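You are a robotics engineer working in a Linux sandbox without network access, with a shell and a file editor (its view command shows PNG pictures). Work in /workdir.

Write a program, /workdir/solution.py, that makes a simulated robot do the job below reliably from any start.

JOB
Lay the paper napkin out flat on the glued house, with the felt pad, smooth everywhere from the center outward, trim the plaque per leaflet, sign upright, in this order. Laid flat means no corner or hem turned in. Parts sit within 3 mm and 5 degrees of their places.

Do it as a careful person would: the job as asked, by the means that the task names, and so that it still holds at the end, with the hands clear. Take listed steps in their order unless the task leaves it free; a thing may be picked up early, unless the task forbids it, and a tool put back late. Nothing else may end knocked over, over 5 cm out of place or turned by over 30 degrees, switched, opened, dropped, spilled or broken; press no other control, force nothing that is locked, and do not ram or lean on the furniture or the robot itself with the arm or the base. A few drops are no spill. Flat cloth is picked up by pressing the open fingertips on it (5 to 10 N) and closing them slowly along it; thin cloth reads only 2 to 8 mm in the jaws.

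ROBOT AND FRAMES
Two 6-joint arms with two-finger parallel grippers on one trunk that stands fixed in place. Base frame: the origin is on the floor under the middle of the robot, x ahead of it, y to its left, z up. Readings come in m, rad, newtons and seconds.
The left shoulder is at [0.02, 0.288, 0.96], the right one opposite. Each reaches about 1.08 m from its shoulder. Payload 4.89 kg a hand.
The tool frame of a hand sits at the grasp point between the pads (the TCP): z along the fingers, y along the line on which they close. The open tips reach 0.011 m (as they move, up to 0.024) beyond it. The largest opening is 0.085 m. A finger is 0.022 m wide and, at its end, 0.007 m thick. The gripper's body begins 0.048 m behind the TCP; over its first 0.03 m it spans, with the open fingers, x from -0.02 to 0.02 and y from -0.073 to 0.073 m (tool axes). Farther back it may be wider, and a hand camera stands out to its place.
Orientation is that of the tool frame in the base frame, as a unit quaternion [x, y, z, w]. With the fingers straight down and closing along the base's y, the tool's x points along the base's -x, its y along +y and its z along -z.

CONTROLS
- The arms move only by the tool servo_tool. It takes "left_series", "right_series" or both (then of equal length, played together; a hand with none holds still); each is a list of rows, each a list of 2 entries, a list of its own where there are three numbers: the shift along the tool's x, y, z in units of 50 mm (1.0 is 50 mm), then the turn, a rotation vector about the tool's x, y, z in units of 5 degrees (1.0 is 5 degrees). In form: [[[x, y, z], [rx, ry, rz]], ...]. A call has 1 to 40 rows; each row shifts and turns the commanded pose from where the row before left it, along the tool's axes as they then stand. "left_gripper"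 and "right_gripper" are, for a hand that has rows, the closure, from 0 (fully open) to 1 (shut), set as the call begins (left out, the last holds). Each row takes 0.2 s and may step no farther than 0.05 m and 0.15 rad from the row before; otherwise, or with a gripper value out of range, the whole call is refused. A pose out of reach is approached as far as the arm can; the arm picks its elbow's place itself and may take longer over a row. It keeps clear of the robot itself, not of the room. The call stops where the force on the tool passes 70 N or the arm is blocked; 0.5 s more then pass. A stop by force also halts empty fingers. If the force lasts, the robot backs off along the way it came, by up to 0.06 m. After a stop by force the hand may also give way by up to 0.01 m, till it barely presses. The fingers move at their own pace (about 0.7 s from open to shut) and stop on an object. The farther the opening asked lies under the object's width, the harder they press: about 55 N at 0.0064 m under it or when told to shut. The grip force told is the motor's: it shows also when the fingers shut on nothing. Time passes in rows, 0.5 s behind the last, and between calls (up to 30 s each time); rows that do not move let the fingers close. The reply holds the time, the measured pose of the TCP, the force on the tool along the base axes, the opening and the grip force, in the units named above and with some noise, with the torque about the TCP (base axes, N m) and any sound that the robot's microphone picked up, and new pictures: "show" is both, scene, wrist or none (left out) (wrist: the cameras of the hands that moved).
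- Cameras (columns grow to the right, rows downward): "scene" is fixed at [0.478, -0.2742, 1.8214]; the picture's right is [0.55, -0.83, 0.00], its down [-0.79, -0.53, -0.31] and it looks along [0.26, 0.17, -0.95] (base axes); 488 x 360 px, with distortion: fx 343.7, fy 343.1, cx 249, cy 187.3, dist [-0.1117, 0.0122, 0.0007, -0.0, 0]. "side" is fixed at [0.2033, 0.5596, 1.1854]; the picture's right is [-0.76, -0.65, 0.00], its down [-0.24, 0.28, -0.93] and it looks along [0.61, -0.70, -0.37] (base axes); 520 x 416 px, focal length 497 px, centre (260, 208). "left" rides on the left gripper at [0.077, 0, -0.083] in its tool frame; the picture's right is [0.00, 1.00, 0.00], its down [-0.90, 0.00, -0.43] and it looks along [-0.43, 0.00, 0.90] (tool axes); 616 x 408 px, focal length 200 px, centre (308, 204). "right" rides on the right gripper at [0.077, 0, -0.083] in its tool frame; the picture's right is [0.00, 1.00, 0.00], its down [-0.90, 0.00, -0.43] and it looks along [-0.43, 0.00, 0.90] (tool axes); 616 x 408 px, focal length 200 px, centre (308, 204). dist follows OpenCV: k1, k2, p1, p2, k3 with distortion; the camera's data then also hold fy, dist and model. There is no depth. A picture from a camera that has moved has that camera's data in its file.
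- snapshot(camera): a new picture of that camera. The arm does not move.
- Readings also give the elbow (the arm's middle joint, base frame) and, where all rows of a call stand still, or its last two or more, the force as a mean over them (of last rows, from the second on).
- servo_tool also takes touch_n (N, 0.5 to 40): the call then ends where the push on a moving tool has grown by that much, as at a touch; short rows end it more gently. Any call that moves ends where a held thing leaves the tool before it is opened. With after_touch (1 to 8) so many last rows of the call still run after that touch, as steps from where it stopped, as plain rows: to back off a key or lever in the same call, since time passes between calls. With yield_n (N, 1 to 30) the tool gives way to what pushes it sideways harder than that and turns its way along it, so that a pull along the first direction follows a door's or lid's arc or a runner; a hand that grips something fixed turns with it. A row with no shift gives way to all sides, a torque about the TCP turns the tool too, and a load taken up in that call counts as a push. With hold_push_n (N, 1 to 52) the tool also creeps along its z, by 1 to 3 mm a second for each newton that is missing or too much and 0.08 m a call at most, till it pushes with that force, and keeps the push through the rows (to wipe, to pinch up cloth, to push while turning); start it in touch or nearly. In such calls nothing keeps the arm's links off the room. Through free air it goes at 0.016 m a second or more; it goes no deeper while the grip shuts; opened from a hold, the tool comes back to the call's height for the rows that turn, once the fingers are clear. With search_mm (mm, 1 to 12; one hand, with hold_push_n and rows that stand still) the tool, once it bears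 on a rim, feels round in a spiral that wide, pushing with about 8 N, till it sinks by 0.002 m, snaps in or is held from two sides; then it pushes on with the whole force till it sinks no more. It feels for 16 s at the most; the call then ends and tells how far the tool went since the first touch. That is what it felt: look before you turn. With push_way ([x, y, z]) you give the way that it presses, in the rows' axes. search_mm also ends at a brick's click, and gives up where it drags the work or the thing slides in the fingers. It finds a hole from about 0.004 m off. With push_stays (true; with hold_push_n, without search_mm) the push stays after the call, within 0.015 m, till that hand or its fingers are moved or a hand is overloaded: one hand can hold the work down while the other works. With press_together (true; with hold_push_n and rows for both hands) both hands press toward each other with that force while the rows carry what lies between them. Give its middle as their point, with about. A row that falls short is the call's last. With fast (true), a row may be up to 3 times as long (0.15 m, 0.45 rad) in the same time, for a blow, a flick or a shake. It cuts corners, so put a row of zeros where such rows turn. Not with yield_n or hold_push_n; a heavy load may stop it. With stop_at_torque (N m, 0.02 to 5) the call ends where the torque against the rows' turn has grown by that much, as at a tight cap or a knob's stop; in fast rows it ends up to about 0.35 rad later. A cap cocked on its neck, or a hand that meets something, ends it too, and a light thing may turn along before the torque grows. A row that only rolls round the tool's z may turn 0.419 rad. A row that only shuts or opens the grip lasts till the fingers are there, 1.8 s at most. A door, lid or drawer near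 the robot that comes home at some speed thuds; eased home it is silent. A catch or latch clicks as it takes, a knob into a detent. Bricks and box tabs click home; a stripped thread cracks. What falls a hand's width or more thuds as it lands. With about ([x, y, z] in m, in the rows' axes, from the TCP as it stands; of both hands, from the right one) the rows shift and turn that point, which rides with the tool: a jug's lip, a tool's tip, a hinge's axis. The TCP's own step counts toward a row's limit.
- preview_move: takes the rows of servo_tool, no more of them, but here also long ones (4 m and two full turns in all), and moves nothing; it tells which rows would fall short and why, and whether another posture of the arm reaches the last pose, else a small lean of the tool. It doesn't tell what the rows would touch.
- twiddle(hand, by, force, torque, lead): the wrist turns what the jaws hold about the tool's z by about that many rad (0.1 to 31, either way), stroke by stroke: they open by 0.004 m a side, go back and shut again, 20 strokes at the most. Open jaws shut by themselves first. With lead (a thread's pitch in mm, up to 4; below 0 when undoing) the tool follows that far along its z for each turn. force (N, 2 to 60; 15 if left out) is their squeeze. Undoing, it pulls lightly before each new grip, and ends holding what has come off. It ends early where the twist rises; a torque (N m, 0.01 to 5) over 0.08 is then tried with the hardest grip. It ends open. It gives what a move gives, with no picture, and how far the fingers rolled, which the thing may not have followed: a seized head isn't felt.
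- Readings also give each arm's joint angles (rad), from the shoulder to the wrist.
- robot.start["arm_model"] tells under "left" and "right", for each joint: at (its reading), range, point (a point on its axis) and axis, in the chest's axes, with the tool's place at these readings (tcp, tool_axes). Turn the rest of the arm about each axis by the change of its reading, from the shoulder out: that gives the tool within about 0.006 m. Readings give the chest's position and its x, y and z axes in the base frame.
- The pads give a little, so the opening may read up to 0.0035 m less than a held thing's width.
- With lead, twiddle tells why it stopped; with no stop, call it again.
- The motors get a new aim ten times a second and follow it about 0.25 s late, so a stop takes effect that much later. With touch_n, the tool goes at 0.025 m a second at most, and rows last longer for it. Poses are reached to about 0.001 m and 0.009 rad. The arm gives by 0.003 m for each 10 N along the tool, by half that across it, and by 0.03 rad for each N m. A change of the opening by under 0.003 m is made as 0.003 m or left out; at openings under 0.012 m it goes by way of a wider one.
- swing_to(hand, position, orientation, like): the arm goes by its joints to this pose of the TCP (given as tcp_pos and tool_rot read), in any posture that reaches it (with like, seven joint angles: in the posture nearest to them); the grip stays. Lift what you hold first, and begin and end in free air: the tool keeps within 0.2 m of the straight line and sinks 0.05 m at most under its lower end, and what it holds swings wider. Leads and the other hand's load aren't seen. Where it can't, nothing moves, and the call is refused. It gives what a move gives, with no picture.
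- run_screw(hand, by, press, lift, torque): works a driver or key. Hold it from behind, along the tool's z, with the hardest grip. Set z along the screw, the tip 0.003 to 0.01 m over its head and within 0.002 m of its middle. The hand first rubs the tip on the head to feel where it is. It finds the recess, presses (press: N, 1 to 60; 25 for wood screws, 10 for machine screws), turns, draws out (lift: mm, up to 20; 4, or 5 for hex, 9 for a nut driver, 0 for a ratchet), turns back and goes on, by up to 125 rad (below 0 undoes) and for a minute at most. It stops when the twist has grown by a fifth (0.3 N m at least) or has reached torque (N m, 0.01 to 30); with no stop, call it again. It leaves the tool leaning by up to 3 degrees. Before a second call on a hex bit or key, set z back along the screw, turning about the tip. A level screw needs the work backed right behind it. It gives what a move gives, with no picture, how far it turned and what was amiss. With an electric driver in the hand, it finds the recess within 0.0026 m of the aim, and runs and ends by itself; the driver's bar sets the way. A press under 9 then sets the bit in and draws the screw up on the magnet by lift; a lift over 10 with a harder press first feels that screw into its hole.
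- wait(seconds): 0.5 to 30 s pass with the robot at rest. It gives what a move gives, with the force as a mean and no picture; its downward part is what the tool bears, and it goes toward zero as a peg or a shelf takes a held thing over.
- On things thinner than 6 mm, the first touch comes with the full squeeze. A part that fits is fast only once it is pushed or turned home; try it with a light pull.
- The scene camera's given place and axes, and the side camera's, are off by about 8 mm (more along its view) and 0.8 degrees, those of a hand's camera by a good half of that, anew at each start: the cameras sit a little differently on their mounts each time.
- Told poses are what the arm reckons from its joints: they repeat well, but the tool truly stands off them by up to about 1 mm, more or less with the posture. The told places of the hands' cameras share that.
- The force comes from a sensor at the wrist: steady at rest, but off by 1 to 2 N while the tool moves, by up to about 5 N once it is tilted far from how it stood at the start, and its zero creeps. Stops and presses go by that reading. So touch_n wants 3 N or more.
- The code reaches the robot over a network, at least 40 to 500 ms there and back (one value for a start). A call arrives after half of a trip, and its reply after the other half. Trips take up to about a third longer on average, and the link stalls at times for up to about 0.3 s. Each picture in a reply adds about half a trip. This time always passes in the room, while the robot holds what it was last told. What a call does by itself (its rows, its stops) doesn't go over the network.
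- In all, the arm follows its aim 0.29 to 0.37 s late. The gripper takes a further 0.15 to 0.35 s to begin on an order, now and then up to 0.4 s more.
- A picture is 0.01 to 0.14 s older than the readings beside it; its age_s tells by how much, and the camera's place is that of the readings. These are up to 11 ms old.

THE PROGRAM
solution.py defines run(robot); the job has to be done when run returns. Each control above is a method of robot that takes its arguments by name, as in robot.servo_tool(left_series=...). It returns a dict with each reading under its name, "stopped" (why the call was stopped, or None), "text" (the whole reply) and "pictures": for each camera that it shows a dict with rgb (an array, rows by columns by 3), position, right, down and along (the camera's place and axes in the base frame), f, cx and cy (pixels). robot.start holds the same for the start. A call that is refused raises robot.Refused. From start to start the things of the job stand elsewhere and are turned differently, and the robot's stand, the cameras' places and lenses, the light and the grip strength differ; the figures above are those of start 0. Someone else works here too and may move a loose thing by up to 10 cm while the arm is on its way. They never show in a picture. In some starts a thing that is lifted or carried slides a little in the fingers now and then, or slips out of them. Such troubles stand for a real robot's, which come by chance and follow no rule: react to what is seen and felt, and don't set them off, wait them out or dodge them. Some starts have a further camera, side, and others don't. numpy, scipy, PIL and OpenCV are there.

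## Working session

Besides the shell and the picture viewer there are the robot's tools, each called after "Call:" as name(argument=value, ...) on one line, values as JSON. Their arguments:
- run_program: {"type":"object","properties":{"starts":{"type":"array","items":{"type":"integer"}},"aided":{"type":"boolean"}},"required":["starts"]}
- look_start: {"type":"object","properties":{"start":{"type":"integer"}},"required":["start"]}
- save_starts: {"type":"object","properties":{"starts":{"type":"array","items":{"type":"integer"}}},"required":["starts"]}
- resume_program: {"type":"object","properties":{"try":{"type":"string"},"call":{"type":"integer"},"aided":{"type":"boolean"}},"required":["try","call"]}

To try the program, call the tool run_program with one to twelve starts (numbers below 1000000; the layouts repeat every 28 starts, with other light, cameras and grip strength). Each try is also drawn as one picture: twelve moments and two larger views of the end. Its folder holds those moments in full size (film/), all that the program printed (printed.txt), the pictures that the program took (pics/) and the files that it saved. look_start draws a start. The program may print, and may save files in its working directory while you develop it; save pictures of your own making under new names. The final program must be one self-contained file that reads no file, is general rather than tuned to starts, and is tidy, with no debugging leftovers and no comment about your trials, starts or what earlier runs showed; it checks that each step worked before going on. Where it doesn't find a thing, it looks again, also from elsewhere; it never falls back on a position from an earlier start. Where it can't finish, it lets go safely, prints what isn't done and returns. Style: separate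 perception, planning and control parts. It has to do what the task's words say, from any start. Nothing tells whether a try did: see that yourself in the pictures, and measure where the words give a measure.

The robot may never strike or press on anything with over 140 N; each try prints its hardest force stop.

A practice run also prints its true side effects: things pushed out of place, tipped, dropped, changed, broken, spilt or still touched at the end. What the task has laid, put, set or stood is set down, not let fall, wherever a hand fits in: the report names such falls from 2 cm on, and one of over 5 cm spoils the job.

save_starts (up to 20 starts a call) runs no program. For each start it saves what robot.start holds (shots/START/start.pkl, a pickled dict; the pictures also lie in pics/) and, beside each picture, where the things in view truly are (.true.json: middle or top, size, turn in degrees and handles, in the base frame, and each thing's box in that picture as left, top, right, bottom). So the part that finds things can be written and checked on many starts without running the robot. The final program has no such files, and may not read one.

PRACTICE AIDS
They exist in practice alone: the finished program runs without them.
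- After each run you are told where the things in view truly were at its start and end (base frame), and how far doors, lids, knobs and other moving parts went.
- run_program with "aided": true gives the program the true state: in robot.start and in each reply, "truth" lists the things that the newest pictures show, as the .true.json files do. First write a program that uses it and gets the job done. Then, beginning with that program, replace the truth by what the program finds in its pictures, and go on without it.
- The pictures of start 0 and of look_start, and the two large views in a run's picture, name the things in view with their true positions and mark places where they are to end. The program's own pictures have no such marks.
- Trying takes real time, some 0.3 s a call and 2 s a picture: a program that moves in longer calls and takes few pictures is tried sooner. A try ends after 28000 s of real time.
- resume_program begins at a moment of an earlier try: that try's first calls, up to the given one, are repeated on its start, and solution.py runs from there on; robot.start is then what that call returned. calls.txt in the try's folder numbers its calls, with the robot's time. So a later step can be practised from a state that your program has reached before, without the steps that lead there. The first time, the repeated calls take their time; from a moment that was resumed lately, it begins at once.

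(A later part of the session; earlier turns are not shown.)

```bash
cd /workdir; cat src/e_plan.py
```

```text
@dataclass(eq=False)
class Thing:
    """A loose thing, where it was last seen, and where it was first picked up."""
    shape: Shape
    pose: np.ndarray
    origin: np.ndarray = None
    upset: bool = False  # it has fallen, and may lie in any way
    support: float = 1   # of the fit by which it was last measured
    misses: int = 0      # how often the fingers have been stopped on their way down beside it
    tried: list = field(default_factory=list)    # poses of a hand that have done no good
    doubted: list = field(default_factory=list)  # poses in which it failed to show from close by

    @property
    def rest(self):
        """The one of its shape's rests that it lies nearest to."""
        return max(self.shape.rests, key=lambda rest: rest[2, :3] @ self.pose[2, :3])

    @property
    def toppled(self):
        return tilt_of(self.rest) > 45

    @property
    def bottom(self):
        return transform(self.pose, self.shape.corners)[:, 2].min()

    @property
    def among_pegs(self):
        return abs(self.bottom - TABLE - BOARD_TOP) < 10 * MM

    def has_tried(self, tool):
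        return any(distance(tool, old) < 8 * MM and angle_between(tool, old) < 12 for old in self.tried)

    @contextmanager
    def supposed(self, pose):
        """Plans as if it had another pose."""
        true_pose, self.pose = self.pose, pose
        yield
        self.pose = true_pose


@dataclass
class Bench:
    """What is known to be on the table."""
    plaque: dict          # its pose, as each hand has measured it
    loose: list
    worktop: Area
    clutter: np.ndarray   # points on top of other things
    inland: np.ndarray    # points of the table well away from its edges and from those things
    fitted: list = field(default_factory=list)  # the places that are filled
    drawn: np.ndarray = field(default_factory=lambda: np.zeros(2))  # how far the plaque has gone

    @property
    def assembly(self):
        """The plaque and what has been put on it, as (shape, place on the plaque)."""
        return [(BOARD, np.eye(4)), (HOUSE, np.eye(4)), *((place.shape, place.pose) for place in self.fitted)]

    def move_plaque(self, side, pose):
        """Takes over a hand's new measurement of the plaque for both hands."""
        self.drawn = self.drawn + (pose - self.plaque[side])[:2, 3]
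        motion = pose @ inverse(self.plaque[side])
        self.plaque = {hand: motion @ old for hand, old in self.plaque.items()}

    def things(self, shape):
        return [thing for thing in self.loose if thing.shape is shape]

    def solids(self, side="left", but=None):
        """The plaque's pieces and then the loose things, as (shape, pose)."""
        return ([(shape, self.plaque[side] @ place) for shape, place in self.assembly]
                + [(thing.shape, thing.pose) for thing in self.loose if thing is not but])

    def above(self, thing):
        """The solids that reach higher than a thing's bottom, and so may hide some of it."""
        return [(shape, pose) for shape, pose in self.solids(but=thing)
                if transform(pose, shape.corners)[:, 2].max() > thing.bottom + 5 * MM]

    def tops(self, side="left", but=None):
        """Points on top of the solids and of the free pegs."""
        pegs = [transform(self.plaque[side] @ place.pose, at_height(HOLES[place.shape], PEG_HEIGHT))
                for place in PLACES if place not in self.fitted]
        return np.vstack([*(shape.upper_side(pose) for shape, pose in self.solids(side, but)),
                          *(peg + step for peg in pegs for step in at_height(rosette((2.5,), 4), 0))])

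    def floor_at(self, point):
        """The height of the table, the board or the house, whichever is uppermost at a point."""
        spot = transform(inverse(self.plaque["left"]), [point])[:, :2]
        return TABLE + max(shape.height * (outline_distance(shape.outline, spot)[0] < 0)
                           for shape in (BOARD, HOUSE))


LEANS = (0, -8, 8, -16, 16, -24, 24, -32, -40)
ABOVE_PEGS = 10     # mm, the height of fingertips that clear the pegs
HOVER = 40 * MM
RELEASE = 7 * MM    # by which the fingers open to let go
PASSING = 120 * MM  # the height at which a thing goes from hand to hand
STANDOFF = 90 * MM  # from which a hand comes to it there
MAX_DRAW = 43 * MM  # the plaque is moved no farther than this
SWIVEL = 50 * MM  # the opening of the fingers that turn the napkin on the table
GATHER = 19 * MM  # the width of napkin that a pinch gathers
TWIST = 9.5       # by which the napkin turns as it is gathered
UNTWIST = 6       # and by which it turns back if it is let go without being held
HANG = 160 * MM   # the height at which it hangs free
DRAG = polygon((-114, 120), (-114, 105), (-29, 18), (-4, 8))  # the pinch's way: along, above
PARKED = {"left": pose_of((0.48, 0.50, 1.10), hand_down(0)),
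          "right": pose_of((0.48, -0.44, 1.10), hand_down(0))}


def gaps(boxes, pose, points, within=30 * MM):
    """How far the points that are near lie outside boxes given in the axes of a pose."""
    local = transform(inverse(pose), points)
    low, high = boxes[:, 0].min(0) - within, boxes[:, 1].max(0) + within
    local = local[((local > low) & (local < high)).all(1)]
    outside = np.maximum(boxes[:, None, 0] - local, local - boxes[:, None, 1])
    apart = np.linalg.norm(np.maximum(outside, 0), axis=2) + np.minimum(outside.max(2), 0)
    return np.append(apart.min(0), within)


def on_fingertips(spot, yaw, lean, opening):
    """The pose of a hand whose fingertips stand on a spot, on their lower edge if it leans."""
    axes = hand_down(yaw, lean)
    return pose_of(spot - axes @ [11 * MM * np.sign(lean), 0, tip_reach(opening)], axes)


def camera_at(position, yaw, lean):
    """The pose of a hand that puts its camera in a position."""
    axes = hand_down(yaw, lean)
    return pose_of(np.array(position) - axes @ CAMERA, axes)


def viewpoint(arm, target, height, yaw=0.0, lean=0.0):
    """A pose in an arm's reach, leaning about as asked, from which its camera looks on a point."""
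    for change in sorted(range(-40, 45, 5), key=abs):
        ahead = turned(np.radians(yaw) * UP)[:, 0] * np.tan(np.radians(lean + change + 8))
        pose = camera_at(target + height * (UP - ahead), yaw, lean + change)
        if arm.reaches(pose):
            return pose
    return None


@dataclass(eq=False)
class Grasp:
    """A hand's hold on a thing."""
    side: str
    thing: Thing
    grip: Grip
    tool: np.ndarray   # the tool's pose in the thing's axes
    width: float       # of the fingers as they hold it
    opening: float     # and as they come and go
    cost: float = 0.0
    up: np.ndarray = field(default_factory=UP.copy)  # in the thing's axes
    light: bool = False  # the pad is held loosely and borne on at its rim, so that the felt lies flat

    def over(self, pose, height):
        """The pose of the hand on its way down to the thing in a pose."""
        return pose @ pose_of(height * self.up) @ self.tool

    def turn_over(self):
        """Takes note that the thing's top and bottom were mistaken for each other."""
        turn = self.thing.shape.overturned
        self.tool, self.up = turn @ self.tool, turn[:3, :3] @ self.up


@dataclass
class Aim:
    """Somewhere to bring a thing."""
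    pose: np.ndarray
    hands: tuple = HANDS
    cost: float = 0.0
    light: bool = False  # whether it takes a light grasp


def aims_at(shape, pose, **options):
    return [Aim(pose @ turn, **options) for turn in shape.turns]


def grasps_of(thing, side, rest=np.eye(4)):
    """The ways in which a hand may take a thing in a rest. Upright ones that see well cost least."""
    shape = thing.shape
    if abs(tilt_of(rest) - 90) > 45:
        flips, frames = (0, 180) if shape.symmetry % 2 else (0,), [rest @ turn for turn in shape.turns]
        ways = list(itertools.product(GRIPS[shape], flips, LEANS, frames))
        if shape is PAD and tilt_of(rest) < 45:
            ways += [(RIM_GRIP, 0, 0, frame) for frame in frames]
    else:
        length = np.ptp(transform(rest, shape.corners)[:, 0]) / MM
        grips = [Grip(share * length, shape.base / MM / 2, 0, shape.height / MM, 3)
                 for share in (-0.3, -0.15, 0, 0.15, 0.3)]
        ways = list(itertools.product(grips, (0, 180), LEANS, [inverse(rest)]))
    if thing.among_pegs:
        ways += [(replace(grip, tips=ABOVE_PEGS, cost=grip.cost + 2), *way) for grip, *way in ways
                 if grip.tips < ABOVE_PEGS and grip is not RIM_GRIP]
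    for grip, flip, lean, frame in ways:
        width = grip.width * MM
        tool = on_fingertips(grip.tips * MM * UP, grip.yaw + flip, lean, width)
        middle = transform(tool, (tip_reach(width) - 8 * MM) * UP)
        tool = frame @ shifted(tool, (np.array([grip.x, grip.y, 0]) * MM - middle) * (1 - UP))
        spot = abs(transform(inverse(tool), shape.sides))
        if ((spot[:, 0] < 13 * MM) & (spot[:, 1] > width / 2 + 2.5 * MM)).any():
            continue
        cost = grip.cost + (lean / 20) ** 2 + (lean > 0) * lean / 25 + abs(lean) / 40
        for play, extra in ((20 * MM, 0.0), (11 * MM, 0.5)):
            yield Grasp(side, thing, grip, tool, width, min(width + play, 84 * MM), cost + extra,
                        frame[:3, 2], light=grip is RIM_GRIP)


@lru_cache(maxsize=None)
def hand_skin(opening):
    return np.vstack([box_points(box, 9 * MM) for box in hand_boxes(opening)])


def hands_apart(first, second):
    """Whether two hands on one thing keep clear of each other, also as they come and go."""
    if distance(backed(first.tool, 0.1), backed(second.tool, 0.1)) < 0.14:
        return False
    boxes, skin = hand_boxes(second.opening), hand_skin(first.width + RELEASE)
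    poses = (inverse(backed(first.tool, a * MM)) @ backed(second.tool, b * MM)
             for a, b in ((0, 0), (0, 20), (20, 0), (0, 45), (45, 0)))
    return all(gaps(boxes, pose, skin, 6 * MM).min() > 5 * MM for pose in poses)


class Planner:
    """Chooses grasps, stopovers and routes that are in reach and keep the hands clear."""

    def __init__(self, bench, kinematics):
        self.bench, self.kinematics, self.clutter = bench, kinematics, cKDTree(bench.clutter)

    def wrist_is_clear(self, side, tool):
        return self.clutter.query(self.kinematics[side].joints(tool))[0].min() > 65 * MM

    def strain(self, grasp, pose, tops):
        """The cost of holding the thing in a pose and of coming down to it; a tight way costs much."""
        arm, boxes, tool = self.kinematics[grasp.side], hand_boxes(grasp.opening), pose @ grasp.tool
        if not arm.reaches(raised(tool, HOVER), 1 * MM) or not self.wrist_is_clear(grasp.side, tool):
            return np.inf
        if (level_distance(tool, PARKED[other_hand(grasp.side)]) < 0.22
                or transform(tool, hand_skin(grasp.opening))[:, 2].min() < TABLE - 3 * MM):
            return np.inf
        tips = transform(tool, np.array([[-11 * MM, 0, 0], [11 * MM, 0, 0]]) + tip_reach(grasp.width) * UP)
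        tops = tops[tops[:, 2] > tips[:, 2].min() - 1.5 * MM]
        crowding = 0.0
        for height in (0, 12 * MM, 25 * MM):
            known, other = (gaps(boxes, grasp.over(pose, height), points)
                            for points in (tops, self.bench.clutter))
            if known.min() < -1 * MM:
                return np.inf
            crowding = max(crowding, (ramp(known, 8 * MM, 0) ** 2).sum() / 12 + 8 * (known.min() < 1.5 * MM)
                           + (ramp(other, 12 * MM, 0) ** 2).sum() / 4)
        stretched = not grasp.light and arm.spare_reach(raised(tool, HOVER)) < 9 * MM
        return (crowding + 8 * stretched + 12 * grasp.thing.has_tried(tool)
                + np.interp(abs(arm.roll(tool)), [0, 150, 170], [0, 0.1, 1.1]))

    def best_aim(self, grasp, aims, tops=None):
        """The cost and the aim that suit a grasp best."""
        tops = self.bench.tops(grasp.side, grasp.thing) if tops is None else tops
        options = [(aim.cost + self.strain(grasp, aim.pose, tops), aim) for aim in aims
                   if grasp.side in aim.hands and (grasp.light or not aim.light)]
        return min(options, key=lambda option: option[0], default=(np.inf, None))

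    def transfer(self, thing, aims, limit=np.inf):
        """The cost of the cheapest way to an aim in one grasp, and that grasp if there is one."""
        best = (limit, None)
        for side in HANDS if aims else ():
            tops = self.bench.tops(side, thing)
            for grasp in sorted(grasps_of(thing, side), key=lambda grasp: grasp.cost):
                if grasp.cost >= best[0]:
                    break
                cost = grasp.cost + self.strain(grasp, thing.pose, tops)
                if cost < best[0]:
                    cost += self.best_aim(grasp, aims, tops)[0]
                if cost < best[0]:
                    best = (cost, grasp)
        return best

    def free_spots(self, thing, count=3):
        """Roomy spots on the table that are near to both arms, but not to its front edge."""
        spots = self.bench.inland[::7]
        taken = cKDTree(np.vstack([self.bench.tops(but=thing), self.bench.clutter])[:, :2])
        room = taken.query(spots)[0] - thing.shape.radius
        remoteness = np.max([np.linalg.norm(spots - arm.shoulder[:2], axis=1)
                             for arm in self.kinematics.values()], axis=0)
        costs = (3 * ramp(room, 35 * MM, 0) + 9 * (room < 8 * MM) + np.where(room < 3 * MM, np.inf, 0)
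                 + 10 * np.maximum(remoteness - 0.85, 0)
                 + ramp(spots[:, 0] - self.bench.worktop.low[0], 0.14, 0.06))
        for _ in range(count):
            if costs.min() < np.inf:
                spot = spots[costs.argmin()]
                yield spot
                costs[np.linalg.norm(spots - spot, axis=1) < 0.08] = np.inf

    def resting_places(self, thing, count=3, rest=np.eye(4)):
        """Aims on free parts of the table, turned in every way."""
        return [Aim(upright(*spot, TABLE, yaw) @ rest)
                for spot in self.free_spots(thing, count) for yaw in range(0, 360, 45)]

    def stopovers(self, thing, aims, places=None):
        """Those places on the table from which the thing can be brought on to one of the aims."""
        found = []
        for place in self.resting_places(thing) if places is None else places:
            with thing.supposed(place.pose):
                cost, grasp = self.transfer(thing, aims, limit=12.0)
            if grasp:
                found.append(replace(place, cost=cost))
        return found

    def places_aside(self, grasp, aims):
        """Places on the table for a thing in hand: stopovers if there are any, else wherever it can lie."""
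        thing, tops = grasp.thing, self.bench.tops(grasp.side, grasp.thing)
        rest = max(thing.shape.rests, key=lambda rest: rest[2, :3] @ grasp.up)
        for count in (3, 12):
            places = [place for place in self.resting_places(thing, count, rest)
                      if self.strain(grasp, place.pose, tops) < 8]
< truncated lines 312-363 >
...ier to take, or None."""
        low, high = np.percentile(transform(thing.rest, thing.shape.corners), (0, 100), axis=0)
        size = high - low
        body = thing.pose @ inverse(thing.rest) @ pose_of(low + size / 2)
        along, top = heading(body[:3, size[:2].argmax()]), transform(body, size / 2 * UP)
        others = np.vstack([self.bench.tops(but=thing), self.bench.clutter])
        others = at_height(others[others[:, 2] > top[2] - size[2] + 4 * MM, :2], body[2, 3])
        core, opening, best = np.array([[2 * MM - size / 2, size / 2 - 2 * MM]]), size.max() / 3, None
        for bearing in along + np.arange(0, 360, 45):
            effort = 0.0
            for shift in np.cumsum([8] * 3 + [16] * 8)[:, None] * MM * upright(yaw=bearing)[:3, 0]:
                effort += 0.3 + 8 * (gaps(core, shifted(body, shift), others).min() < 0)
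                inland = np.linalg.norm(self.bench.inland - (top + shift)[:2], axis=1).min() < 35 * MM
                if effort > min(limit, 20) or not inland:
                    break
                side, poses = self.drag_poses(top, shift, along, opening)
                if side and not thing.has_tried(poses[1]):
                    remoteness = np.linalg.norm(top + shift - self.kinematics[side].shoulder)
                    no_grasp = 30 + 100 * max(remoteness - 0.9, 0)
                    with thing.supposed(shifted(thing.pose, shift)):
                        cost = effort + self.ease(thing, min(limit - effort, no_grasp))
                    if cost < limit - 0.01:
                        limit, best = cost, (side, poses, opening)
        return best

    def drag_poses(self, top, shift, along, opening):
        """A hand, if any, and its poses at both ends of a shift with its fingertips spread in a direction."""
        for lean, side, yaw in itertools.product((0, 12, 24), HANDS[::1 if top[1] > 0 else -1], (90, -90)):
            arm = self.kinematics[side]
            axes = leaning(top - arm.shoulder, lean) @ hand_down(along + yaw)
            tips = tip_reach(opening) * axes[:, 2] - abs(axes[2, :2]) @ (11 * MM, opening / 2) * UP
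            poses = [pose_of(spot - tips, axes) for spot in (top, top + shift)]
            if all(arm.reaches(raised(pose, HOVER), 1 * MM) and self.wrist_is_clear(side, pose)
                   for pose in poses):
                return side, poses
        return None, None

    def route(self, side, start, goal, opening, grasp=None):
        """Poses that lead up, across and down, no higher than is needed to keep clear."""
        arm = self.kinematics[side]
        points = np.vstack([self.bench.tops(side, grasp and grasp.thing), self.bench.clutter])
        bodies = [(hand_boxes(opening), np.eye(4))]
        if grasp:
            corners = grasp.thing.shape.corners
            load = np.array([[corners.min(0) * (1 - UP), corners.max(0) + 0.1 * UP]])
            bodies.append((load, inverse(grasp.tool)))
        count = int(distance(start, goal) / 0.012 + abs(arm.roll(goal) - arm.roll(start)) / 8) + 2
        best = (-np.inf, [goal])
        for height in min(start[2, 3], goal[2, 3]) + np.arange(0, 0.2, 0.015):
            up, over = (raised(end, max(height - end[2, 3], 0)) for end in (start, goal))
            if min(arm.spare_reach(up), arm.spare_reach(over)) < -4 * MM:
                break
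            gap = min(gaps(boxes, arm.between(up, over, share) @ place, points).min()
                      for share in np.linspace(0, 1, count) for boxes, place in bodies)
            if gap > best[0] + 1 * MM:
                best = (gap, [up, over, goal])
            if gap > 12 * MM:
                break
        return best[1]

    def way_in(self, place):
        """A pose on the plaque just beside a place that keeps a part off its neighbours as it comes down."""
        rims = np.vstack([transform(pose, other.top) for other, pose in self.bench.assembly[1:]])
        rims = transform(inverse(place.pose), rims)[:, :2]
        rims = rims[outline_distance(place.shape.outline, rims) < 12 * MM]

        def room(shift):
            apart = outline_distance(place.shape.outline, rims - shift @ place.pose[:2, :2])
            return np.append(apart, 7 * MM).min() - 0.2 * np.linalg.norm(shift)
        return upright(*max(Area.around(np.zeros(2), 4 * MM, 2 * MM).spots, key=room)) @ place.pose

    def pressing(self, side, place, hand):
        """The pose of a hand, turned about as it is, with its shut fingertips amid a part's pegs."""
        pose = self.bench.plaque[side] @ place.pose
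        spot = transform(pose, (0, 15 * MM * (place.shape is CHIMNEY), place.shape.height))
        for lean in range(0, 30, 2):
            axes = leaning(spot - self.kinematics[side].shoulder, lean) @ hand[:3, :3]
            tip = np.array([-11 * MM * np.clip(20 * axes[2, 0], -1, 1), 0, tip_reach(0)])
            tool = pose_of(spot - axes @ tip, axes)
            if self.kinematics[side].reaches(raised(tool, 15 * MM), 4 * MM):
                break
        return tool

    def plaque_shift(self):
        """The least shift of the plaque that lets upright hands smooth all of the house, or None."""
        plan = Smoothing(self.bench, self.kinematics)
        shifts = Area((-0.06, -0.06), (0, 0.06), 2 * MM).spots
        lengths, spare = np.linalg.norm(shifts, axis=1), np.inf
        for side, arm in self.kinematics.items():
            for spot in (plan.CENTRE, *plan.rim(side)):
                out = (plan.pad_at(side, spot)[:3, 3] - arm.shoulder)[:2]
                nearer = np.linalg.norm(out) - np.linalg.norm(out + shifts, axis=1)
                spare = np.minimum(spare, plan.spare_reach(side, spot) + nearer)
        others = np.vstack([self.bench.clutter, *(transform(thing.pose, thing.shape.top)
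                                                  for thing in self.bench.loose)])
        rim = transform(self.bench.plaque["left"], along_outline(BOARD.outline, 3 * MM) @ np.eye(2, 3))
        room = cKDTree(others[:, :2]).query(rim[:, :2] + shifts[:, None], distance_upper_bound=0.03)[0].min(1)
        stay = lengths.argmin()
        costs = lengths + 20 * np.maximum(6 * MM - spare, 0) + 0.4 * np.maximum(22 * MM - room, 0)
        barred = ((room < min(9 * MM, room[stay]))
                  | (np.linalg.norm(shifts + self.bench.drawn, axis=1) > MAX_DRAW))
        best = np.where(barred, np.inf, costs).argmin()
        if spare[stay] > 1 * MM or barred[best] or spare[best] < spare[stay] + 3 * MM:
            return None
        return np.append(shifts[best], 0)

    def pull(self, shift):
        """A hand, and its pose where its shut fingers meet the far side of the house for a shift."""
        away, boxes = -unit(shift), hand_boxes(0)
        for lean, side in itertools.product(range(0, 44, 4), HANDS):
            plaque = self.bench.plaque[side]
            house = transform(plaque, HOUSE.top)
            pose = on_fingertips(plaque[:3, 3] + (BOARD_TOP + PEG_HEIGHT + 3 * MM) * UP,
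                                 heading(away), lean, 0)
            while gaps(boxes, pose, house).min() < 0:
                pose = shifted(pose, away * MM)
            if self.kinematics[side].reaches(shifted(pose, 12 * MM * away + HOVER * UP), 4 * MM):
                return side, pose
        raise Trouble("the plaque is out of reach")

    def swivel(self, napkin):
        """A hand, and its poses that slide the napkin to where there is room and turn it as the house is."""
        for _, way in sorted(self.turning_ways(napkin), key=lambda option: option[0]):
            for side, yaw in itertools.product(HANDS, (90, -90, 0, 180)):
                arm = self.kinematics[side]
                poses = [pose @ on_fingertips(np.zeros(3), yaw, 0, SWIVEL) for pose in way]
                if (all(arm.reaches(raised(pose, HOVER)) for pose in poses)
                        and abs(np.diff([arm.roll(pose) for pose in poses])).max() < 100):
                    note("swivel", side, yaw, [(pose - way[0])[:2, 3] / MM for pose in way[1:3]], "cost %.0f" % (_ / MM))
                    return side, poses
        raise Trouble("the napkin is out of reach")

    def turning_ways(self, napkin):
        """Ways for the napkin's centre, two slides and a turn each, with their costs."""
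        start = napkin.pose @ upright(*Smoothing.CENTRE)
        turn = yaw_of(inverse(start) @ self.bench.plaque["left"])
        rim = at_height(along_outline(GABLE, 12 * MM) - Smoothing.CENTRE, 0)
        others = cKDTree(np.vstack([self.bench.tops(but=napkin), self.bench.clutter])[:, :2])
        inland = cKDTree(self.bench.inland)

        def brushing(steps):
            points = np.vstack([transform(start @ upright(x, y, 0, yaw), rim) for x, y, yaw in steps])[:, :2]
            room = others.query(points, distance_upper_bound=0.02)[0]
            return 0.02 * (ramp(np.minimum(room, 0.06 - inland.query(points)[0]), 11 * MM, 0) ** 2).sum()

        for x, y in Area.around(np.zeros(2), 132 * MM, 12 * MM).spots:
            end = np.array([x, y, 0])
            slides = [(np.linalg.norm([via, end - via], axis=1).sum()
                       + brushing([*np.linspace(0, via, 7)[1:], *np.linspace(via, end, 7)[1:]]), via)
                      for via in (end * (1, 0, 0), end * (0, 1, 0), end / 2)]
            cost, via = min(slides, key=lambda slide: slide[0])
            for angle in (turn, turn - 360 * np.sign(turn)):
                steps = np.linspace(end, (x, y, angle), 25)
                yield (cost + brushing(steps) + 0.4 * MM * abs(angle),
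                       [start @ upright(x, y, 0, yaw) for x, y, yaw in ((0, 0, 0), via, *steps[::6])])

    def pinch(self, napkin):
        """The grasp for the napkin, and the poses of the hand that draw it onto the house."""
        tips, options, plan = tip_reach(GATHER) * UP, [], Smoothing(self.bench, self.kinematics)
        for side, skew, lean in itertools.product(HANDS, (0, -8, 8, 180), range(-24, 25, 2)):
            tool = upright(0, PINCH.y * MM) @ pose_of(tips, hand_down(PINCH.yaw + skew))
            single = plan.beyond_ridge(other_hand(side))
            axes = hand_down(PINCH.yaw + skew - TWIST + UNTWIST * single, lean)
            hand = pose_of(11 * MM * abs(axes[2, 0]) * UP - axes @ tips, axes)
            way = [self.bench.plaque[side] @ upright(3.5 * MM, (PINCH.y - 1) * MM + y, HOUSE_TOP + z) @ hand
                   for y, z in DRAG]
            arm = self.kinematics[side]
            if (arm.reaches(napkin.pose @ tool, 6 * MM) and arm.reaches(way[-1], 6 * MM)
                    and arm.reaches(way[0], -np.inf)):
                cost = abs(lean) + (side == "right") + 20 * bool(skew) + 30 * single
                options.append((Grasp(side, napkin, PINCH, tool, PINCH.width * MM, GATHER, cost), way))
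        if not options:
            raise Trouble("the napkin or the house is out of reach")
        grasp, way = min(options, key=lambda option: option[0].cost)
        lifted = raised(napkin.pose @ grasp.tool, TABLE + HANG - napkin.pose[2, 3])
        return grasp, [self.within_reach(grasp.side, pose, tips) for pose in (lifted, *way)]

    def within_reach(self, side, pose, pivot):
        """The pose, leaning away from the shoulder about a point of the tool as far as need be."""
        arm, pivot = self.kinematics[side], transform(pose, pivot)
        for lean in range(40):
            swing = leaning(pivot - arm.shoulder, lean)
            leant = pose_of(pivot - swing @ pivot, swing) @ pose
            if arm.spare_reach(leant) > 6 * MM:
                break
        return leant


class Smoothing:
    """Where the pad goes on the house. Each hand rubs the half on its side while the other holds."""
    CENTRE = np.array([0, -12]) * MM
    RIM = mirrored((43, -71), (43, 18), (0, 66))  # as far as the middle of the pad goes

    def __init__(self, bench, kinematics):
        self.bench, self.kinematics = bench, kinematics
        self.yaw = 90 * round(-yaw_of(bench.plaque["left"]) / 90)

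    def toward(self, side):
        """The direction on the house that points to the side of a hand."""
        return upright(yaw=self.yaw)[:2, 1] * (1 if side == "left" else -1)

    def beyond_ridge(self, side):
        """Whether the ridge of the house points to the side of a hand."""
        return self.toward(side)[1] > 0.5

    def pad_at(self, side, spot):
        return self.bench.plaque[side] @ upright(*spot, HOUSE_TOP + NAPKIN.height, self.yaw)

    def spare_reach(self, side, spot):
        tool = on_fingertips(RIM_GRIP.tips * MM * UP, RIM_GRIP.yaw, 0, RIM_GRIP.width * MM)
        return self.kinematics[side].spare_reach(self.pad_at(side, spot) @ tool)

    def dabs(self, side):
        """A hand's spots in rings round the centre that pat the napkin down, the innermost first.

        The left hand goes first and takes all that it reaches.
        """
        ends = along_outline(self.RIM, 50 * MM) - self.CENTRE
        spots = self.CENTRE + sorted([0 * ends[0], *0.5 * ends, *0.92 * ends], key=np.linalg.norm)

        def patter(spot):
            left, right = (self.spare_reach(hand, spot) for hand in HANDS)
            return "left" if left > min(1 * MM, right) else "right"
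        return [self.in_reach(side, spot) for spot in spots if patter(spot) == side]

    def rim(self, side):
        """A hand's share of the rim, the spots that lie straight away from the holder first."""
        outward, ends = self.toward(side), []
        for end in along_outline(self.RIM, 30 * MM):
            aside = (end - self.CENTRE) @ outward
            nearer = self.spare_reach(side, end) > self.spare_reach(other_hand(side), end)
            if aside > 10 * MM or (aside >= -10 * MM and nearer):
                ends.append(end + max(6 * MM - aside, 0) * outward)
        return sorted(ends, key=lambda end: -unit(end - self.CENTRE) @ outward)

    def strokes(self, side):
        """The ends of a hand's strokes from the centre."""
        return [self.in_reach(side, end) for end in self.rim(side)]

    def in_reach(self, side, spot):
        """The spot, or the first on the way from it to the centre that a hand reaches."""
        way = np.linspace(spot, self.CENTRE, 60)
        return next((spot for spot in way if self.spare_reach(side, spot) > 1 * MM), self.CENTRE)

    def aims(self, side):
        return aims_at(PAD, self.pad_at(side, self.CENTRE), hands=(side,), light=True)

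    def holding(self, side, centre):
        """The pose and the opening of a hand that lies low on its side, its fingertips on the napkin.

        They stand well inside the napkin's border, as told by where its centre lies.
        """
        outward = self.toward(side)
        along, opening = ((0, -14 * MM), 68 * MM) if abs(outward[0]) > 0.5 else ((0, 0), 44 * MM)
        spot = np.append(centre + along + 38 * MM * outward, HOUSE_TOP)
        return self.bench.plaque[side] @ on_fingertips(spot, heading(outward), -62, opening), opening
```

```bash
cd /workdir; sed -n 305,368p src/e_plan.py; cat src/g_work.py
```

```text
    def places_aside(self, grasp, aims):
        """Places on the table for a thing in hand: stopovers if there are any, else wherever it can lie."""
        thing, tops = grasp.thing, self.bench.tops(grasp.side, grasp.thing)
        rest = max(thing.shape.rests, key=lambda rest: rest[2, :3] @ grasp.up)
        for count in (3, 12):
            places = [place for place in self.resting_places(thing, count, rest)
                      if self.strain(grasp, place.pose, tops) < 8]
            stopovers = self.stopovers(thing, aims, places) if tilt_of(rest) < 45 else places
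            if stopovers:
                return stopovers
        return self.resting_places(thing, 12, rest)

    def liftings(self, thing):
        """All grasps that can take a thing as it lies, each after its cost."""
        tops = {side: self.bench.tops(side, thing) for side in HANDS}
        options = [(grasp.cost + self.strain(grasp, thing.pose, tops[side]), grasp)
                   for side in HANDS for grasp in grasps_of(thing, side, thing.rest)]
        return [option for option in options if option[0] < np.inf]

    def ease(self, thing, limit=np.inf):
        """The cost of the cheapest grasp that can take a thing as it lies, or a limit that none is under."""
        for side in HANDS:
            tops = self.bench.tops(side, thing)
            for grasp in sorted(grasps_of(thing, side, thing.rest), key=lambda grasp: grasp.cost):
                if grasp.cost < limit:
                    limit = min(limit, grasp.cost + self.strain(grasp, thing.pose, tops))
        return limit

    def handover(self, thing, liftings):
        """For a toppled thing: one of the liftings, the other hand's grasp and its pose as it is passed."""
        seconds = {side: list(grasps_of(thing, other_hand(side)))[::2] for side in HANDS}
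        pairs = [(cost + second.cost, first, second) for cost, first in liftings
                 for second in seconds[first.side]
                 if not second.light and first.tool[:3, 2] @ second.tool[:3, 2] > -0.7]
        spots = [*self.free_spots(thing), *((0.72, y) for y in (0.2, -0.2, 0))]
        places = self.resting_places(thing, 12)
        for _, first, second in sorted(pairs, key=lambda pair: pair[0])[:3000]:
            for spot in spots if hands_apart(first, second) else ():
                pose = self.meeting(first, second, spot)
                if pose is not None and self.best_aim(second, places)[0] < np.inf:
                    return first, second, pose
        return None

    def meeting(self, first, second, spot):
        """The thing's pose above a spot with both hands on it, each leaning to its own side, or None."""
        left, right = (grasp.tool for grasp in sorted((first, second), key=lambda grasp: grasp.side))
        across, up = unit(right[:3, 2] - left[:3, 2]), -unit(right[:3, 2] + left[:3, 2])
        axes = np.array([np.cross(across, up), across, up])
        pose = pose_of(np.append(spot, TABLE + PASSING) - axes @ (left + right)[:3, 3] / 2, axes)
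        points = np.vstack([self.bench.tops(but=first.thing), self.bench.clutter])
        for grasp, length in itertools.product((first, second), (0, STANDOFF)):
            tool = backed(pose @ grasp.tool, length)
            if (not self.kinematics[grasp.side].reaches(tool) or not self.wrist_is_clear(grasp.side, tool)
                    or gaps(hand_boxes(grasp.opening), tool, points).min() < 10 * MM):
                return None
        return pose

    def drag(self, thing, limit):
        """A hand, its two poses and its opening that slide a thing to where it is easier to take, or None."""
        low, high = np.percentile(transform(thing.rest, thing.shape.corners), (0, 100), axis=0)
        size = high - low
        body = thing.pose @ inverse(thing.rest) @ pose_of(low + size / 2)
        along, top = heading(body[:3, size[:2].argmax()]), transform(body, size / 2 * UP)
        others = np.vstack([self.bench.tops(but=thing), self.bench.clutter])
SWEEP = (("left", 0.62, 0.42, 8), ("right", 0.62, -0.12, 8), ("right", 0.76, -0.30, -8),
         ("right", 0.62, -0.48, 8), ("left", 0.76, 0.24, -8), ("left", 0.62, 0.06, 8))
ROUND_VIEWS = ((0.26, 0, 10), (0.20, -90, -5), (0.17, 0, 0), (0.20, 75, 15), (0.24, 170, -15))
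AWKWARD = 3.5  # the cost of a grasp from which a stopover is thought of
TIGHT = 8      # and from which the thing is first slid to more room


class Hands:
    """Finds things on the table, takes them and puts them down."""

    def __init__(self, robot):
        link = Link(robot)
        self.arms = {side: Arm(link, side) for side in HANDS}
        self.bench = self.planner = None

    # ---- Getting about

    def travel(self, arm, goal, opening=None, speed=0.2):
        widest = max(arm.opening, opening or 0)
        for pose in self.planner.route(arm.side, arm.pose, goal, widest, arm.grasp):
            upward = level_distance(pose, arm.pose) < 3 * MM
            arm.move(pose, min(speed, 0.1) if upward else speed, None if upward else opening)
        if opening is not None and abs(arm.opening - opening) > 3 * MM:
            arm.set_opening(opening)

    def park(self, side):
        if distance(self.arms[side].pose, PARKED[side]) > 0.02:
            self.travel(self.arms[side], PARKED[side])

    def alone(self, side):
        """The arm of a side, with the other one out of its way."""
        self.park(other_hand(side))
        return self.arms[side]

    # ---- Looking

    def sweep(self, attempt):
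        """Views of the whole table from high above it, from other places at each attempt."""
        views = []
        for side, x, y, lean in SWEEP:
            position = np.array([x, y, 1.13]) + attempt * np.array([-0.02, 0.05 * (-1) ** attempt, 0])
            self.arms[side].move(camera_at(position, 0, lean), opening=FULL_OPENING)
            views.append(self.arms[side].look())
        return views

    def survey(self):
        """Finds the plaque, learns from it how the cameras sit, and then finds everything else."""
        views, plaque = [], None
        kinematics = {side: arm.kinematics for side, arm in self.arms.items()}
        for attempt in range(3):
            views += self.sweep(attempt)
            plaque = plaque or self.measure_plaque(views)
            if not plaque:
                continue
            worktop = find_worktop(views, plaque["left"])
            found = find_things(views, worktop, plaque["left"])
            if len(found) == len(LOOSE):
                known = [(BOARD, plaque["left"]), (HOUSE, plaque["left"]), *found]
                self.bench = Bench(plaque, [Thing(*item) for item in found], worktop,
                                   *survey_clutter(views, known, worktop, plaque["left"]))
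                self.planner = Planner(self.bench, kinematics)
                note([(t.shape.name[:4], truth_error(t.shape, t.pose)) for t in self.bench.loose])
                return
        raise Trouble(f"{'not all of the kit' if plaque else 'no plaque'} was found")

    def measure_plaque(self, views):
        """The plaque's pose as each hand measures it, or None."""
        own = {side: [view for view in views if view.eye is arm.eye] for side, arm in self.arms.items()}
        for side, arm in self.arms.items():
            arm.eye.wood, arm.eye.error = table_tint(own[side]), np.eye(4)
        for house in sightings(HOUSE, views, WORKSPACE, count=2):
            fits = {side: self.calibrate(self.arms[side], house.pose, own[side]) for side in HANDS}
            if all(fit.support > FOUND for fit in fits.values()):
                return {side: fit.pose for side, fit in fits.items()}
        return None

    def calibrate(self, arm, plaque, far_views):
        """Looks at the plaque from all round, and fits both its pose and that of the camera."""
        views, arm.eye.error = [], np.eye(4)
        other = self.arms[other_hand(arm.side)]
        if abs(other.pose[1, 3]) < 0.4:
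            other.move(PARKED[other.side])
        for height, yaw, lean in ROUND_VIEWS:
            yaw *= -1 if arm.side == "left" else 1
            pose = viewpoint(arm.kinematics, plaque[:3, 3] + HOUSE_TOP * UP, height, yaw, lean)
            if pose is not None:
                arm.move(pose)
                views.append(arm.look())
        house, board = (HOUSE, np.eye(4)), (BOARD, np.eye(4))
        fit = fit_pose([house], plaque, views, searches=(16, 8, 4, 2), calibrate=True)
        fit = fit_pose([house, board], fit.pose, views + far_views, searches=(4, 2, 2), calibrate=True)
        note("calib", arm.side, "%.2f" % fit.support, truth_error(HOUSE, fit.pose))
        return fit

    def look_on(self, point, height, side=None, yaw=0.0, lean=0.0):
        """An arm and its view from above a point; the nearer arm unless one is asked for."""
        first = side or HANDS[int(point[1] < 0.04)]
        for short, side in itertools.product((1, 0.9, 0.8, 0.7), (first, other_hand(first))):
            pose = viewpoint(self.arms[side].kinematics, point * (short, short, 1), height, yaw, lean)
            if pose is not None:
                arm = self.alone(side)
                self.travel(arm, pose, None if arm.grasp else FULL_OPENING)
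                return arm, arm.look()
        raise Trouble("a spot is out of sight")

    def locate(self, thing, side=None):
        """Measures from near by where a thing lies, and gives that view. If need be it is sought."""
        shape, vain = thing.shape, []
        for attempt in range(6):
            expected = thing.pose
            view = self.look_on(expected[:3, 3], 0.20 + 0.02 * attempt, side)[1]
            fits = find_again(shape, [view], self.bench.worktop.near(expected[:3, 3], 0.16),
                              self.bench.solids(but=thing), 1 if thing.upset else 0.7)
            unmoved = fit_pose([(shape, np.eye(4))], expected, [view])
            fit = best_fit([*fits, replace(unmoved, support=0.7 * unmoved.support)])
            doubt = thing.upset or fit.support < FOUND or tilt_of(fit.pose) > 1 or fit.pose[2, 3] > TABLE + MM
            if doubt and fit.support > 0.15 and shape is not NAPKIN:
                if self.study(thing, fit.pose):
                    return view
            elif fit.support > FOUND:
                pose = nearest_turned([fit.pose @ turn for turn in shape.turns], expected)
                thing.pose, thing.support = read_marking(shape, pose, view), fit.support
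                if distance(thing.pose, expected) < 40 * MM:
                    return view
                continue
            vain.append(expected)
            self.search(thing, attempt, vain)
            side = None
        raise Trouble(f"the {shape.name} was not found")

    def study(self, thing, guess):
        """Looks from three sides on a thing that may lie in any way; tells whether it was made out."""
        middle = transform(guess, thing.shape.corners.mean(0))
        views = [self.look_on(middle, 0.19, None, yaw, lean)[1]
                 for yaw, lean in ((-70, 20), (70, 20), (0, 0))]
        fit = find_upset(thing.shape, guess, views, self.bench.worktop.near(middle, 0.1),
                         self.bench.solids(but=thing))
        if fit.support < FOUND:
            return False
        thing.pose, thing.support = fit.pose, fit.support
        if tilt_of(fit.pose) < 45 and is_upside_down(thing.shape, fit.pose, views[-1]):
            thing.pose = fit.pose @ thing.shape.overturned
        elif tilt_of(fit.pose) < 45:
            thing.pose = read_marking(thing.shape, fit.pose, views[-1])
        return True

    def search(self, thing, attempt, vain):
        """Looks all over the table for a thing, first of all where it hasn't yet been sought in vain."""
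        for side in HANDS:
            self.park(side)
        fits = find_again(thing.shape, self.sweep(attempt % 3), self.bench.worktop,
                          self.bench.solids(but=thing))
        for fit in fits:
            fit.support *= 0.7 ** sum(level_distance(fit.pose, pose) < 0.05 for pose in vain)
        fit = best_fit(fits)
        if fit.support > 0.2:
            thing.pose = fit.pose

    def still_there(self, arm, thing):
        """Whether the hand's camera shows the thing where it was. If it does so well, it is measured anew.

        Where views from above have twice borne out what this one doubts, they are believed.
        """
        view = arm.look()
        fit_from = partial(fit_pose, [(thing.shape, np.eye(4))], thing.pose, [view], searches=(10, 5, 2, 2))
        fit = fit_from()
        if fit.support < FOUND:
            fit = fit_from(blockers=self.bench.above(thing))
        note("there", thing.shape.name, "%.2f" % fit.support, brief(inverse(thing.pose) @ fit.pose), truth_error(thing.shape, fit.pose))
        if fit.support < min(FOUND, thing.support / 2) or distance(fit.pose, thing.pose) > 6 * MM:
            thing.doubted.append(thing.pose)
            return sum(level_distance(pose, thing.pose) < 20 * MM for pose in thing.doubted) > 2
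        if fit.support > max(0.5, 0.65 * thing.support):
            thing.pose = read_marking(DISC, fit.pose, view) if thing.shape is DISC else fit.pose
        return True

    def follow_plaque(self, side=None, height=0.21, spot=(0, 0)):
        """Measures the plaque anew from above a spot of it, for it slides easily. Gives pose and view."""
        for higher in (0, 0.03, -0.02, 0.06):
            top = transform(self.bench.plaque["left"], (*spot, HOUSE_TOP))
            arm, view = self.look_on(top, height + higher, side)
            expected = self.bench.plaque[arm.side]
            fit = find_plaque(self.bench.assembly, expected, view, arm.load)
            note("follow", arm.side, "%.2f" % fit.support, brief(inverse(expected) @ fit.pose), truth_error(HOUSE, fit.pose), napkin_truth())
            if fit.support > FOUND:
                self.bench.move_plaque(arm.side, fit.pose)
                if distance(fit.pose, expected) < 50 * MM:
                    return fit.pose, view
        raise Trouble("the plaque was lost from sight")

    def hover(self, arm, place_of):
        """Brings the thing in hand above the plaque, and measures both anew.

        `place_of` gives the hand's pose there from what is known of them.
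        """
        for _ in range(3):
            self.travel(arm, raised(place_of(), HOVER), speed=0.12)
            view, plaque = arm.look(), self.bench.plaque[arm.side]
            self.check_hold(arm, view)
            fit = fit_pose(self.bench.assembly, plaque, [view], searches=(8, 4, 2, 2), blockers=arm.load)
            note("near", "%.2f" % fit.support, brief(inverse(plaque) @ fit.pose))
            if fit.support > 0.3 and distance(fit.pose, plaque) < 4 * MM:
                return
            if distance(self.follow_plaque(arm.side)[0], plaque) < 2 * MM:
                break
        self.travel(arm, raised(place_of(), HOVER), speed=0.12)
        self.check_hold(arm)

    # ---- Taking and putting down

    def persist(self, step, *arguments):
        """Does a step, and takes it up again when a thing slips."""
        for _ in range(8):
            try:
                return step(*arguments)
            except Slipped as mishap:
                print(f"{mishap}; trying again")
                note("SLIP", mishap)
                self.mind_losses()
        raise Trouble("things keep slipping")

    def mind_losses(self):
        """Notes where a thing has fallen from a hand, and brings that hand clear of it."""
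        for arm in self.arms.values():
            if arm.grasp and not arm.holds:
                thing, pose = arm.grasp.thing, arm.load[0][1]
                thing.pose = upright(*pose[:2, 3], self.bench.floor_at(pose[:3, 3]), yaw_of(pose))
                thing.upset = True
                self.let_go(arm, arm.grasp)

    def fetch(self, thing, aims):
        """The arm that has a thing in a grasp that suits one of the aims, after stopovers if need be."""
        for _ in range(12):
            for arm in self.arms.values():
                if arm.grasp and self.planner.best_aim(arm.grasp, aims)[0] < AWKWARD:
                    return arm
                if arm.grasp:
                    self.put_aside(arm, aims)
            grasp = self.planner.transfer(thing, aims)[1]
            self.locate(thing, grasp and grasp.side)
            ease = np.inf if thing.misses > 1 else self.planner.ease(thing)
            if ease > TIGHT and self.drag_free(thing, ease - 3):
                continue
            if thing.toppled:
                self.stand_up(thing, aims)
            else:
                cost, direct = self.planner.transfer(thing, aims)
                stopovers = self.planner.stopovers(thing, aims) if cost > AWKWARD else []
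                grasp = self.planner.transfer(thing, stopovers, limit=cost - 2.5)[1] or direct
                note("fetch", thing.shape.name, grasp and (grasp.side, grasp.grip, "lean %.0f cost %.1f" % (np.degrees(np.arcsin(-grasp.tool[2, 0])), cost)), "" if grasp is direct else "via")
                if not grasp:
                    self.drag_free(thing)
                elif self.take(grasp) and grasp is direct:
                    return self.arms[grasp.side]
        raise Trouble(f"the {thing.shape.name} could not be taken")

    def take(self, grasp):
        """Takes a thing and lifts it a little. False if it has moved or wasn't caught."""
        arm, thing, blocked = self.alone(grasp.side), grasp.thing, False
        above = max(thing.shape.height, np.ptp(thing.shape.corners @ grasp.up)) + (12 - grasp.grip.tips) * MM
        self.travel(arm, grasp.over(thing.pose, above), grasp.opening, 0.15)
        if self.still_there(arm, thing):
            arm.move(grasp.over(thing.pose, above - 6 * MM), 0.03)
            arm.feel_to(thing.pose @ grasp.tool, 6, 0.025)
            blocked = distance(arm.pose, thing.pose @ grasp.tool) > 4 * MM
            if not blocked and self.still_there(arm, thing) and self.grip(arm, grasp):
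                thing.origin = thing.pose if thing.origin is None else thing.origin
                thing.misses, thing.tried, thing.doubted = 0, [], []
                arm.rise(15 * MM, 0.05)
                self.check_hold(arm)
                return True
        self.let_go(arm, grasp)
        if blocked:
            note("BLOCKED", thing.shape.name)
            thing.misses += 1
            thing.tried.append(thing.pose @ grasp.tool)
            for other in self.bench.loose:
                if other is not thing and level_distance(other.pose, thing.pose) < 0.15:
                    self.locate(other)
        return False

    def drag_free(self, thing, limit=np.inf):
        """Slides a hemmed-in thing with the fingertips on top of it; tells whether there was a way."""
        plan = self.planner.drag(thing, limit)
        if plan:
            side, (start, end), opening = plan
            note("DRAG", thing.shape.name, side, (end - start)[:3, 3] / MM)
            self.slide(self.alone(side), (start, end), opening, 4)
            thing.origin = thing.pose if thing.origin is None else thing.origin
            thing.pose, thing.misses, thing.upset = shifted(thing.pose, (end - start)[:3, 3]), 0, True
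            thing.tried.append(end)
        return bool(plan)

    def stand_up(self, thing, aims):
        """Lifts a toppled thing and passes it to the other hand, which sets it down upright."""
        plan = self.planner.handover(thing, self.planner.liftings(thing))
        if not plan:
            self.drag_free(thing)
        elif self.take(plan[0]):
            first = plan[0]
            giver, taker = self.arms[first.side], self.arms[other_hand(first.side)]
            self.meet(*plan)
            if is_upside_down(*giver.load[0], taker.look(), giver.pose):
                taker.move(backed(taker.pose, STANDOFF))
                self.park(taker.side)
                first.turn_over()
                plan = self.planner.handover(thing, [(0, first)])
                if plan:
                    self.meet(*plan)
            self.put_aside(self.pass_on(giver, taker, plan[1]) if plan else giver, aims)

    def meet(self, first, second, pose):
        """Brings the thing to where it is passed, and the other hand before it."""
        note("pass", first.side, first.grip.x, second.grip.x, pose[:3, 3] / MM)
        giver, taker = self.arms[first.side], self.arms[second.side]
        self.travel(giver, pose @ first.tool, speed=0.1)
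        self.travel(taker, backed(pose @ second.tool, STANDOFF), second.opening, 0.15)
        taker.move(backed(giver.load[0][1] @ second.tool, 40 * MM), 0.05)

    def pass_on(self, giver, taker, grasp):
        """Gives the arm that has the thing afterwards; the other one is brought clear."""
        goal = giver.load[0][1] @ grasp.tool
        if not taker.feel_to(goal, 6, 0.025):
            taker.set_opening(0)
        taker.grasp = grasp
        note("passed", taker.opening, feel(taker, goal), giver.opening)
        keeper, spare = (taker, giver) if taker.holds else (giver, taker)
        width, spare.grasp = spare.grasp.width, None
        spare.set_opening(width + RELEASE)
        spare.move(backed(spare.pose, STANDOFF), 0.05)
        self.park(spare.side)
        return keeper

    def grip(self, arm, grasp):
        """Shuts the fingers. In a light grasp they then have to come to rest on the pad's rim."""
        if not grasp.light:
            arm.set_opening(0)
        elif arm.close_gently(grasp.width):
            grasp.width = arm.opening
            arm.press(3, 1.6)
        else:
            return False
        note("grip", arm.opening, arm.squeeze, feel(arm, grasp.thing.pose @ grasp.tool))
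        grasp.tool = inverse(grasp.thing.pose) @ arm.pose
        arm.grasp = grasp
        return arm.holds and (arm.holds_lightly or not grasp.light)

    def check_hold(self, arm, view=None):
        """Measures how the thing sits in the fingers, from a new view unless one is given."""
        view, grasp = view or arm.look(), arm.grasp
        alike = [(shape, pose) for shape, pose in self.bench.solids(arm.side, but=grasp.thing)
                 if shape is grasp.thing.shape]
        fit = fit_held(grasp.thing.shape, view.tool @ inverse(grasp.tool), view, alike)
        note("  true", truth_error(grasp.thing.shape, fit.pose))
        if fit.support > FOUND:
            grasp.tool = inverse(fit.pose) @ view.tool

    def let_go(self, arm, grasp):
        arm.grasp = None
        arm.set_opening(min(grasp.opening, max(arm.opening, grasp.width) + RELEASE))
        arm.rise(HOVER)

    def set_down(self, arm, aims):
        """Sets the thing in hand on the table, at the aim that suits its grasp best and proves free."""
        grasp = arm.grasp
        while True:
            cost, aim = self.planner.best_aim(grasp, aims)
            if cost == np.inf:
                raise Trouble(f"there is nowhere to put the {grasp.thing.shape.name}")
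            self.travel(arm, raised(aim.pose @ grasp.tool, HOVER), speed=0.12)
            self.check_hold(arm)
            arm.feel_to(raised(aim.pose @ grasp.tool, 6 * MM), 6, 0.025)
            if distance(arm.pose, aim.pose @ grasp.tool) < 16 * MM:
                break
            arm.rise(HOVER)
            aims = [other for other in aims if distance(other.pose, aim.pose) > 30 * MM]
        arm.feel_to(raised(aim.pose @ grasp.tool, -10 * MM), 4)
        grasp.thing.pose, grasp.thing.upset = aim.pose, tilt_of(aim.pose) > 1
        self.let_go(arm, grasp)

    def put_aside(self, arm, aims=()):
        """Sets the thing in hand on the table, where it can be taken again for one of the aims."""
        self.set_down(arm, self.planner.places_aside(arm.grasp, aims))

    def slide(self, arm, poses, opening, force):
        """Moves a thing under two fingertips that go through some poses."""
        self.lay_fingers(arm, poses[0], opening, force)
        for pose in poses[1:]:
            goal = raised(pose, arm.pose[2, 3] - pose[2, 3])
            arm.press_along(force, arm.rows_to(goal, 0.005, turn=0.05) + [STILL])
            note("slide", feel(arm, pose))
        arm.rise(HOVER, 0.05)

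    def lay_fingers(self, arm, pose, opening, force, **options):
        """Presses the spread fingertips on a thing. The sensor's zero shifts with the hand's tilt."""
        self.travel(arm, raised(pose, HOVER), opening, 0.15)
        arm.move(raised(pose, 7 * MM), 0.05, within=1 * MM)
        arm.play([STILL] * 3)
        zero = arm.reading("ft_force")[2]
        if not arm.feel_to(raised(pose, -10 * MM), 3):
            raise Trouble("the fingertips meet nothing")
        arm.press(max(force + zero, 1), 1.0, **options)
        note("fingers %.1f" % zero, feel(arm, pose))

    def withdraw(self):
        """Lowers whatever is still held till it rests, lets it go, and brings both hands clear."""
        for arm in self.arms.values() if self.planner else ():
            grasp = arm.grasp
            with suppress(Trouble):
                if grasp and grasp.thing.shape is not NAPKIN:
                    self.put_aside(arm)
            with suppress(Trouble):
                if arm.grasp:
                    arm.grasp = None
                    arm.feel_to(raised(arm.pose, TABLE - arm.pose[2, 3]), 4, 0.025)
                    self.let_go(arm, grasp)
            with suppress(Trouble):
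                self.park(arm.side)
```

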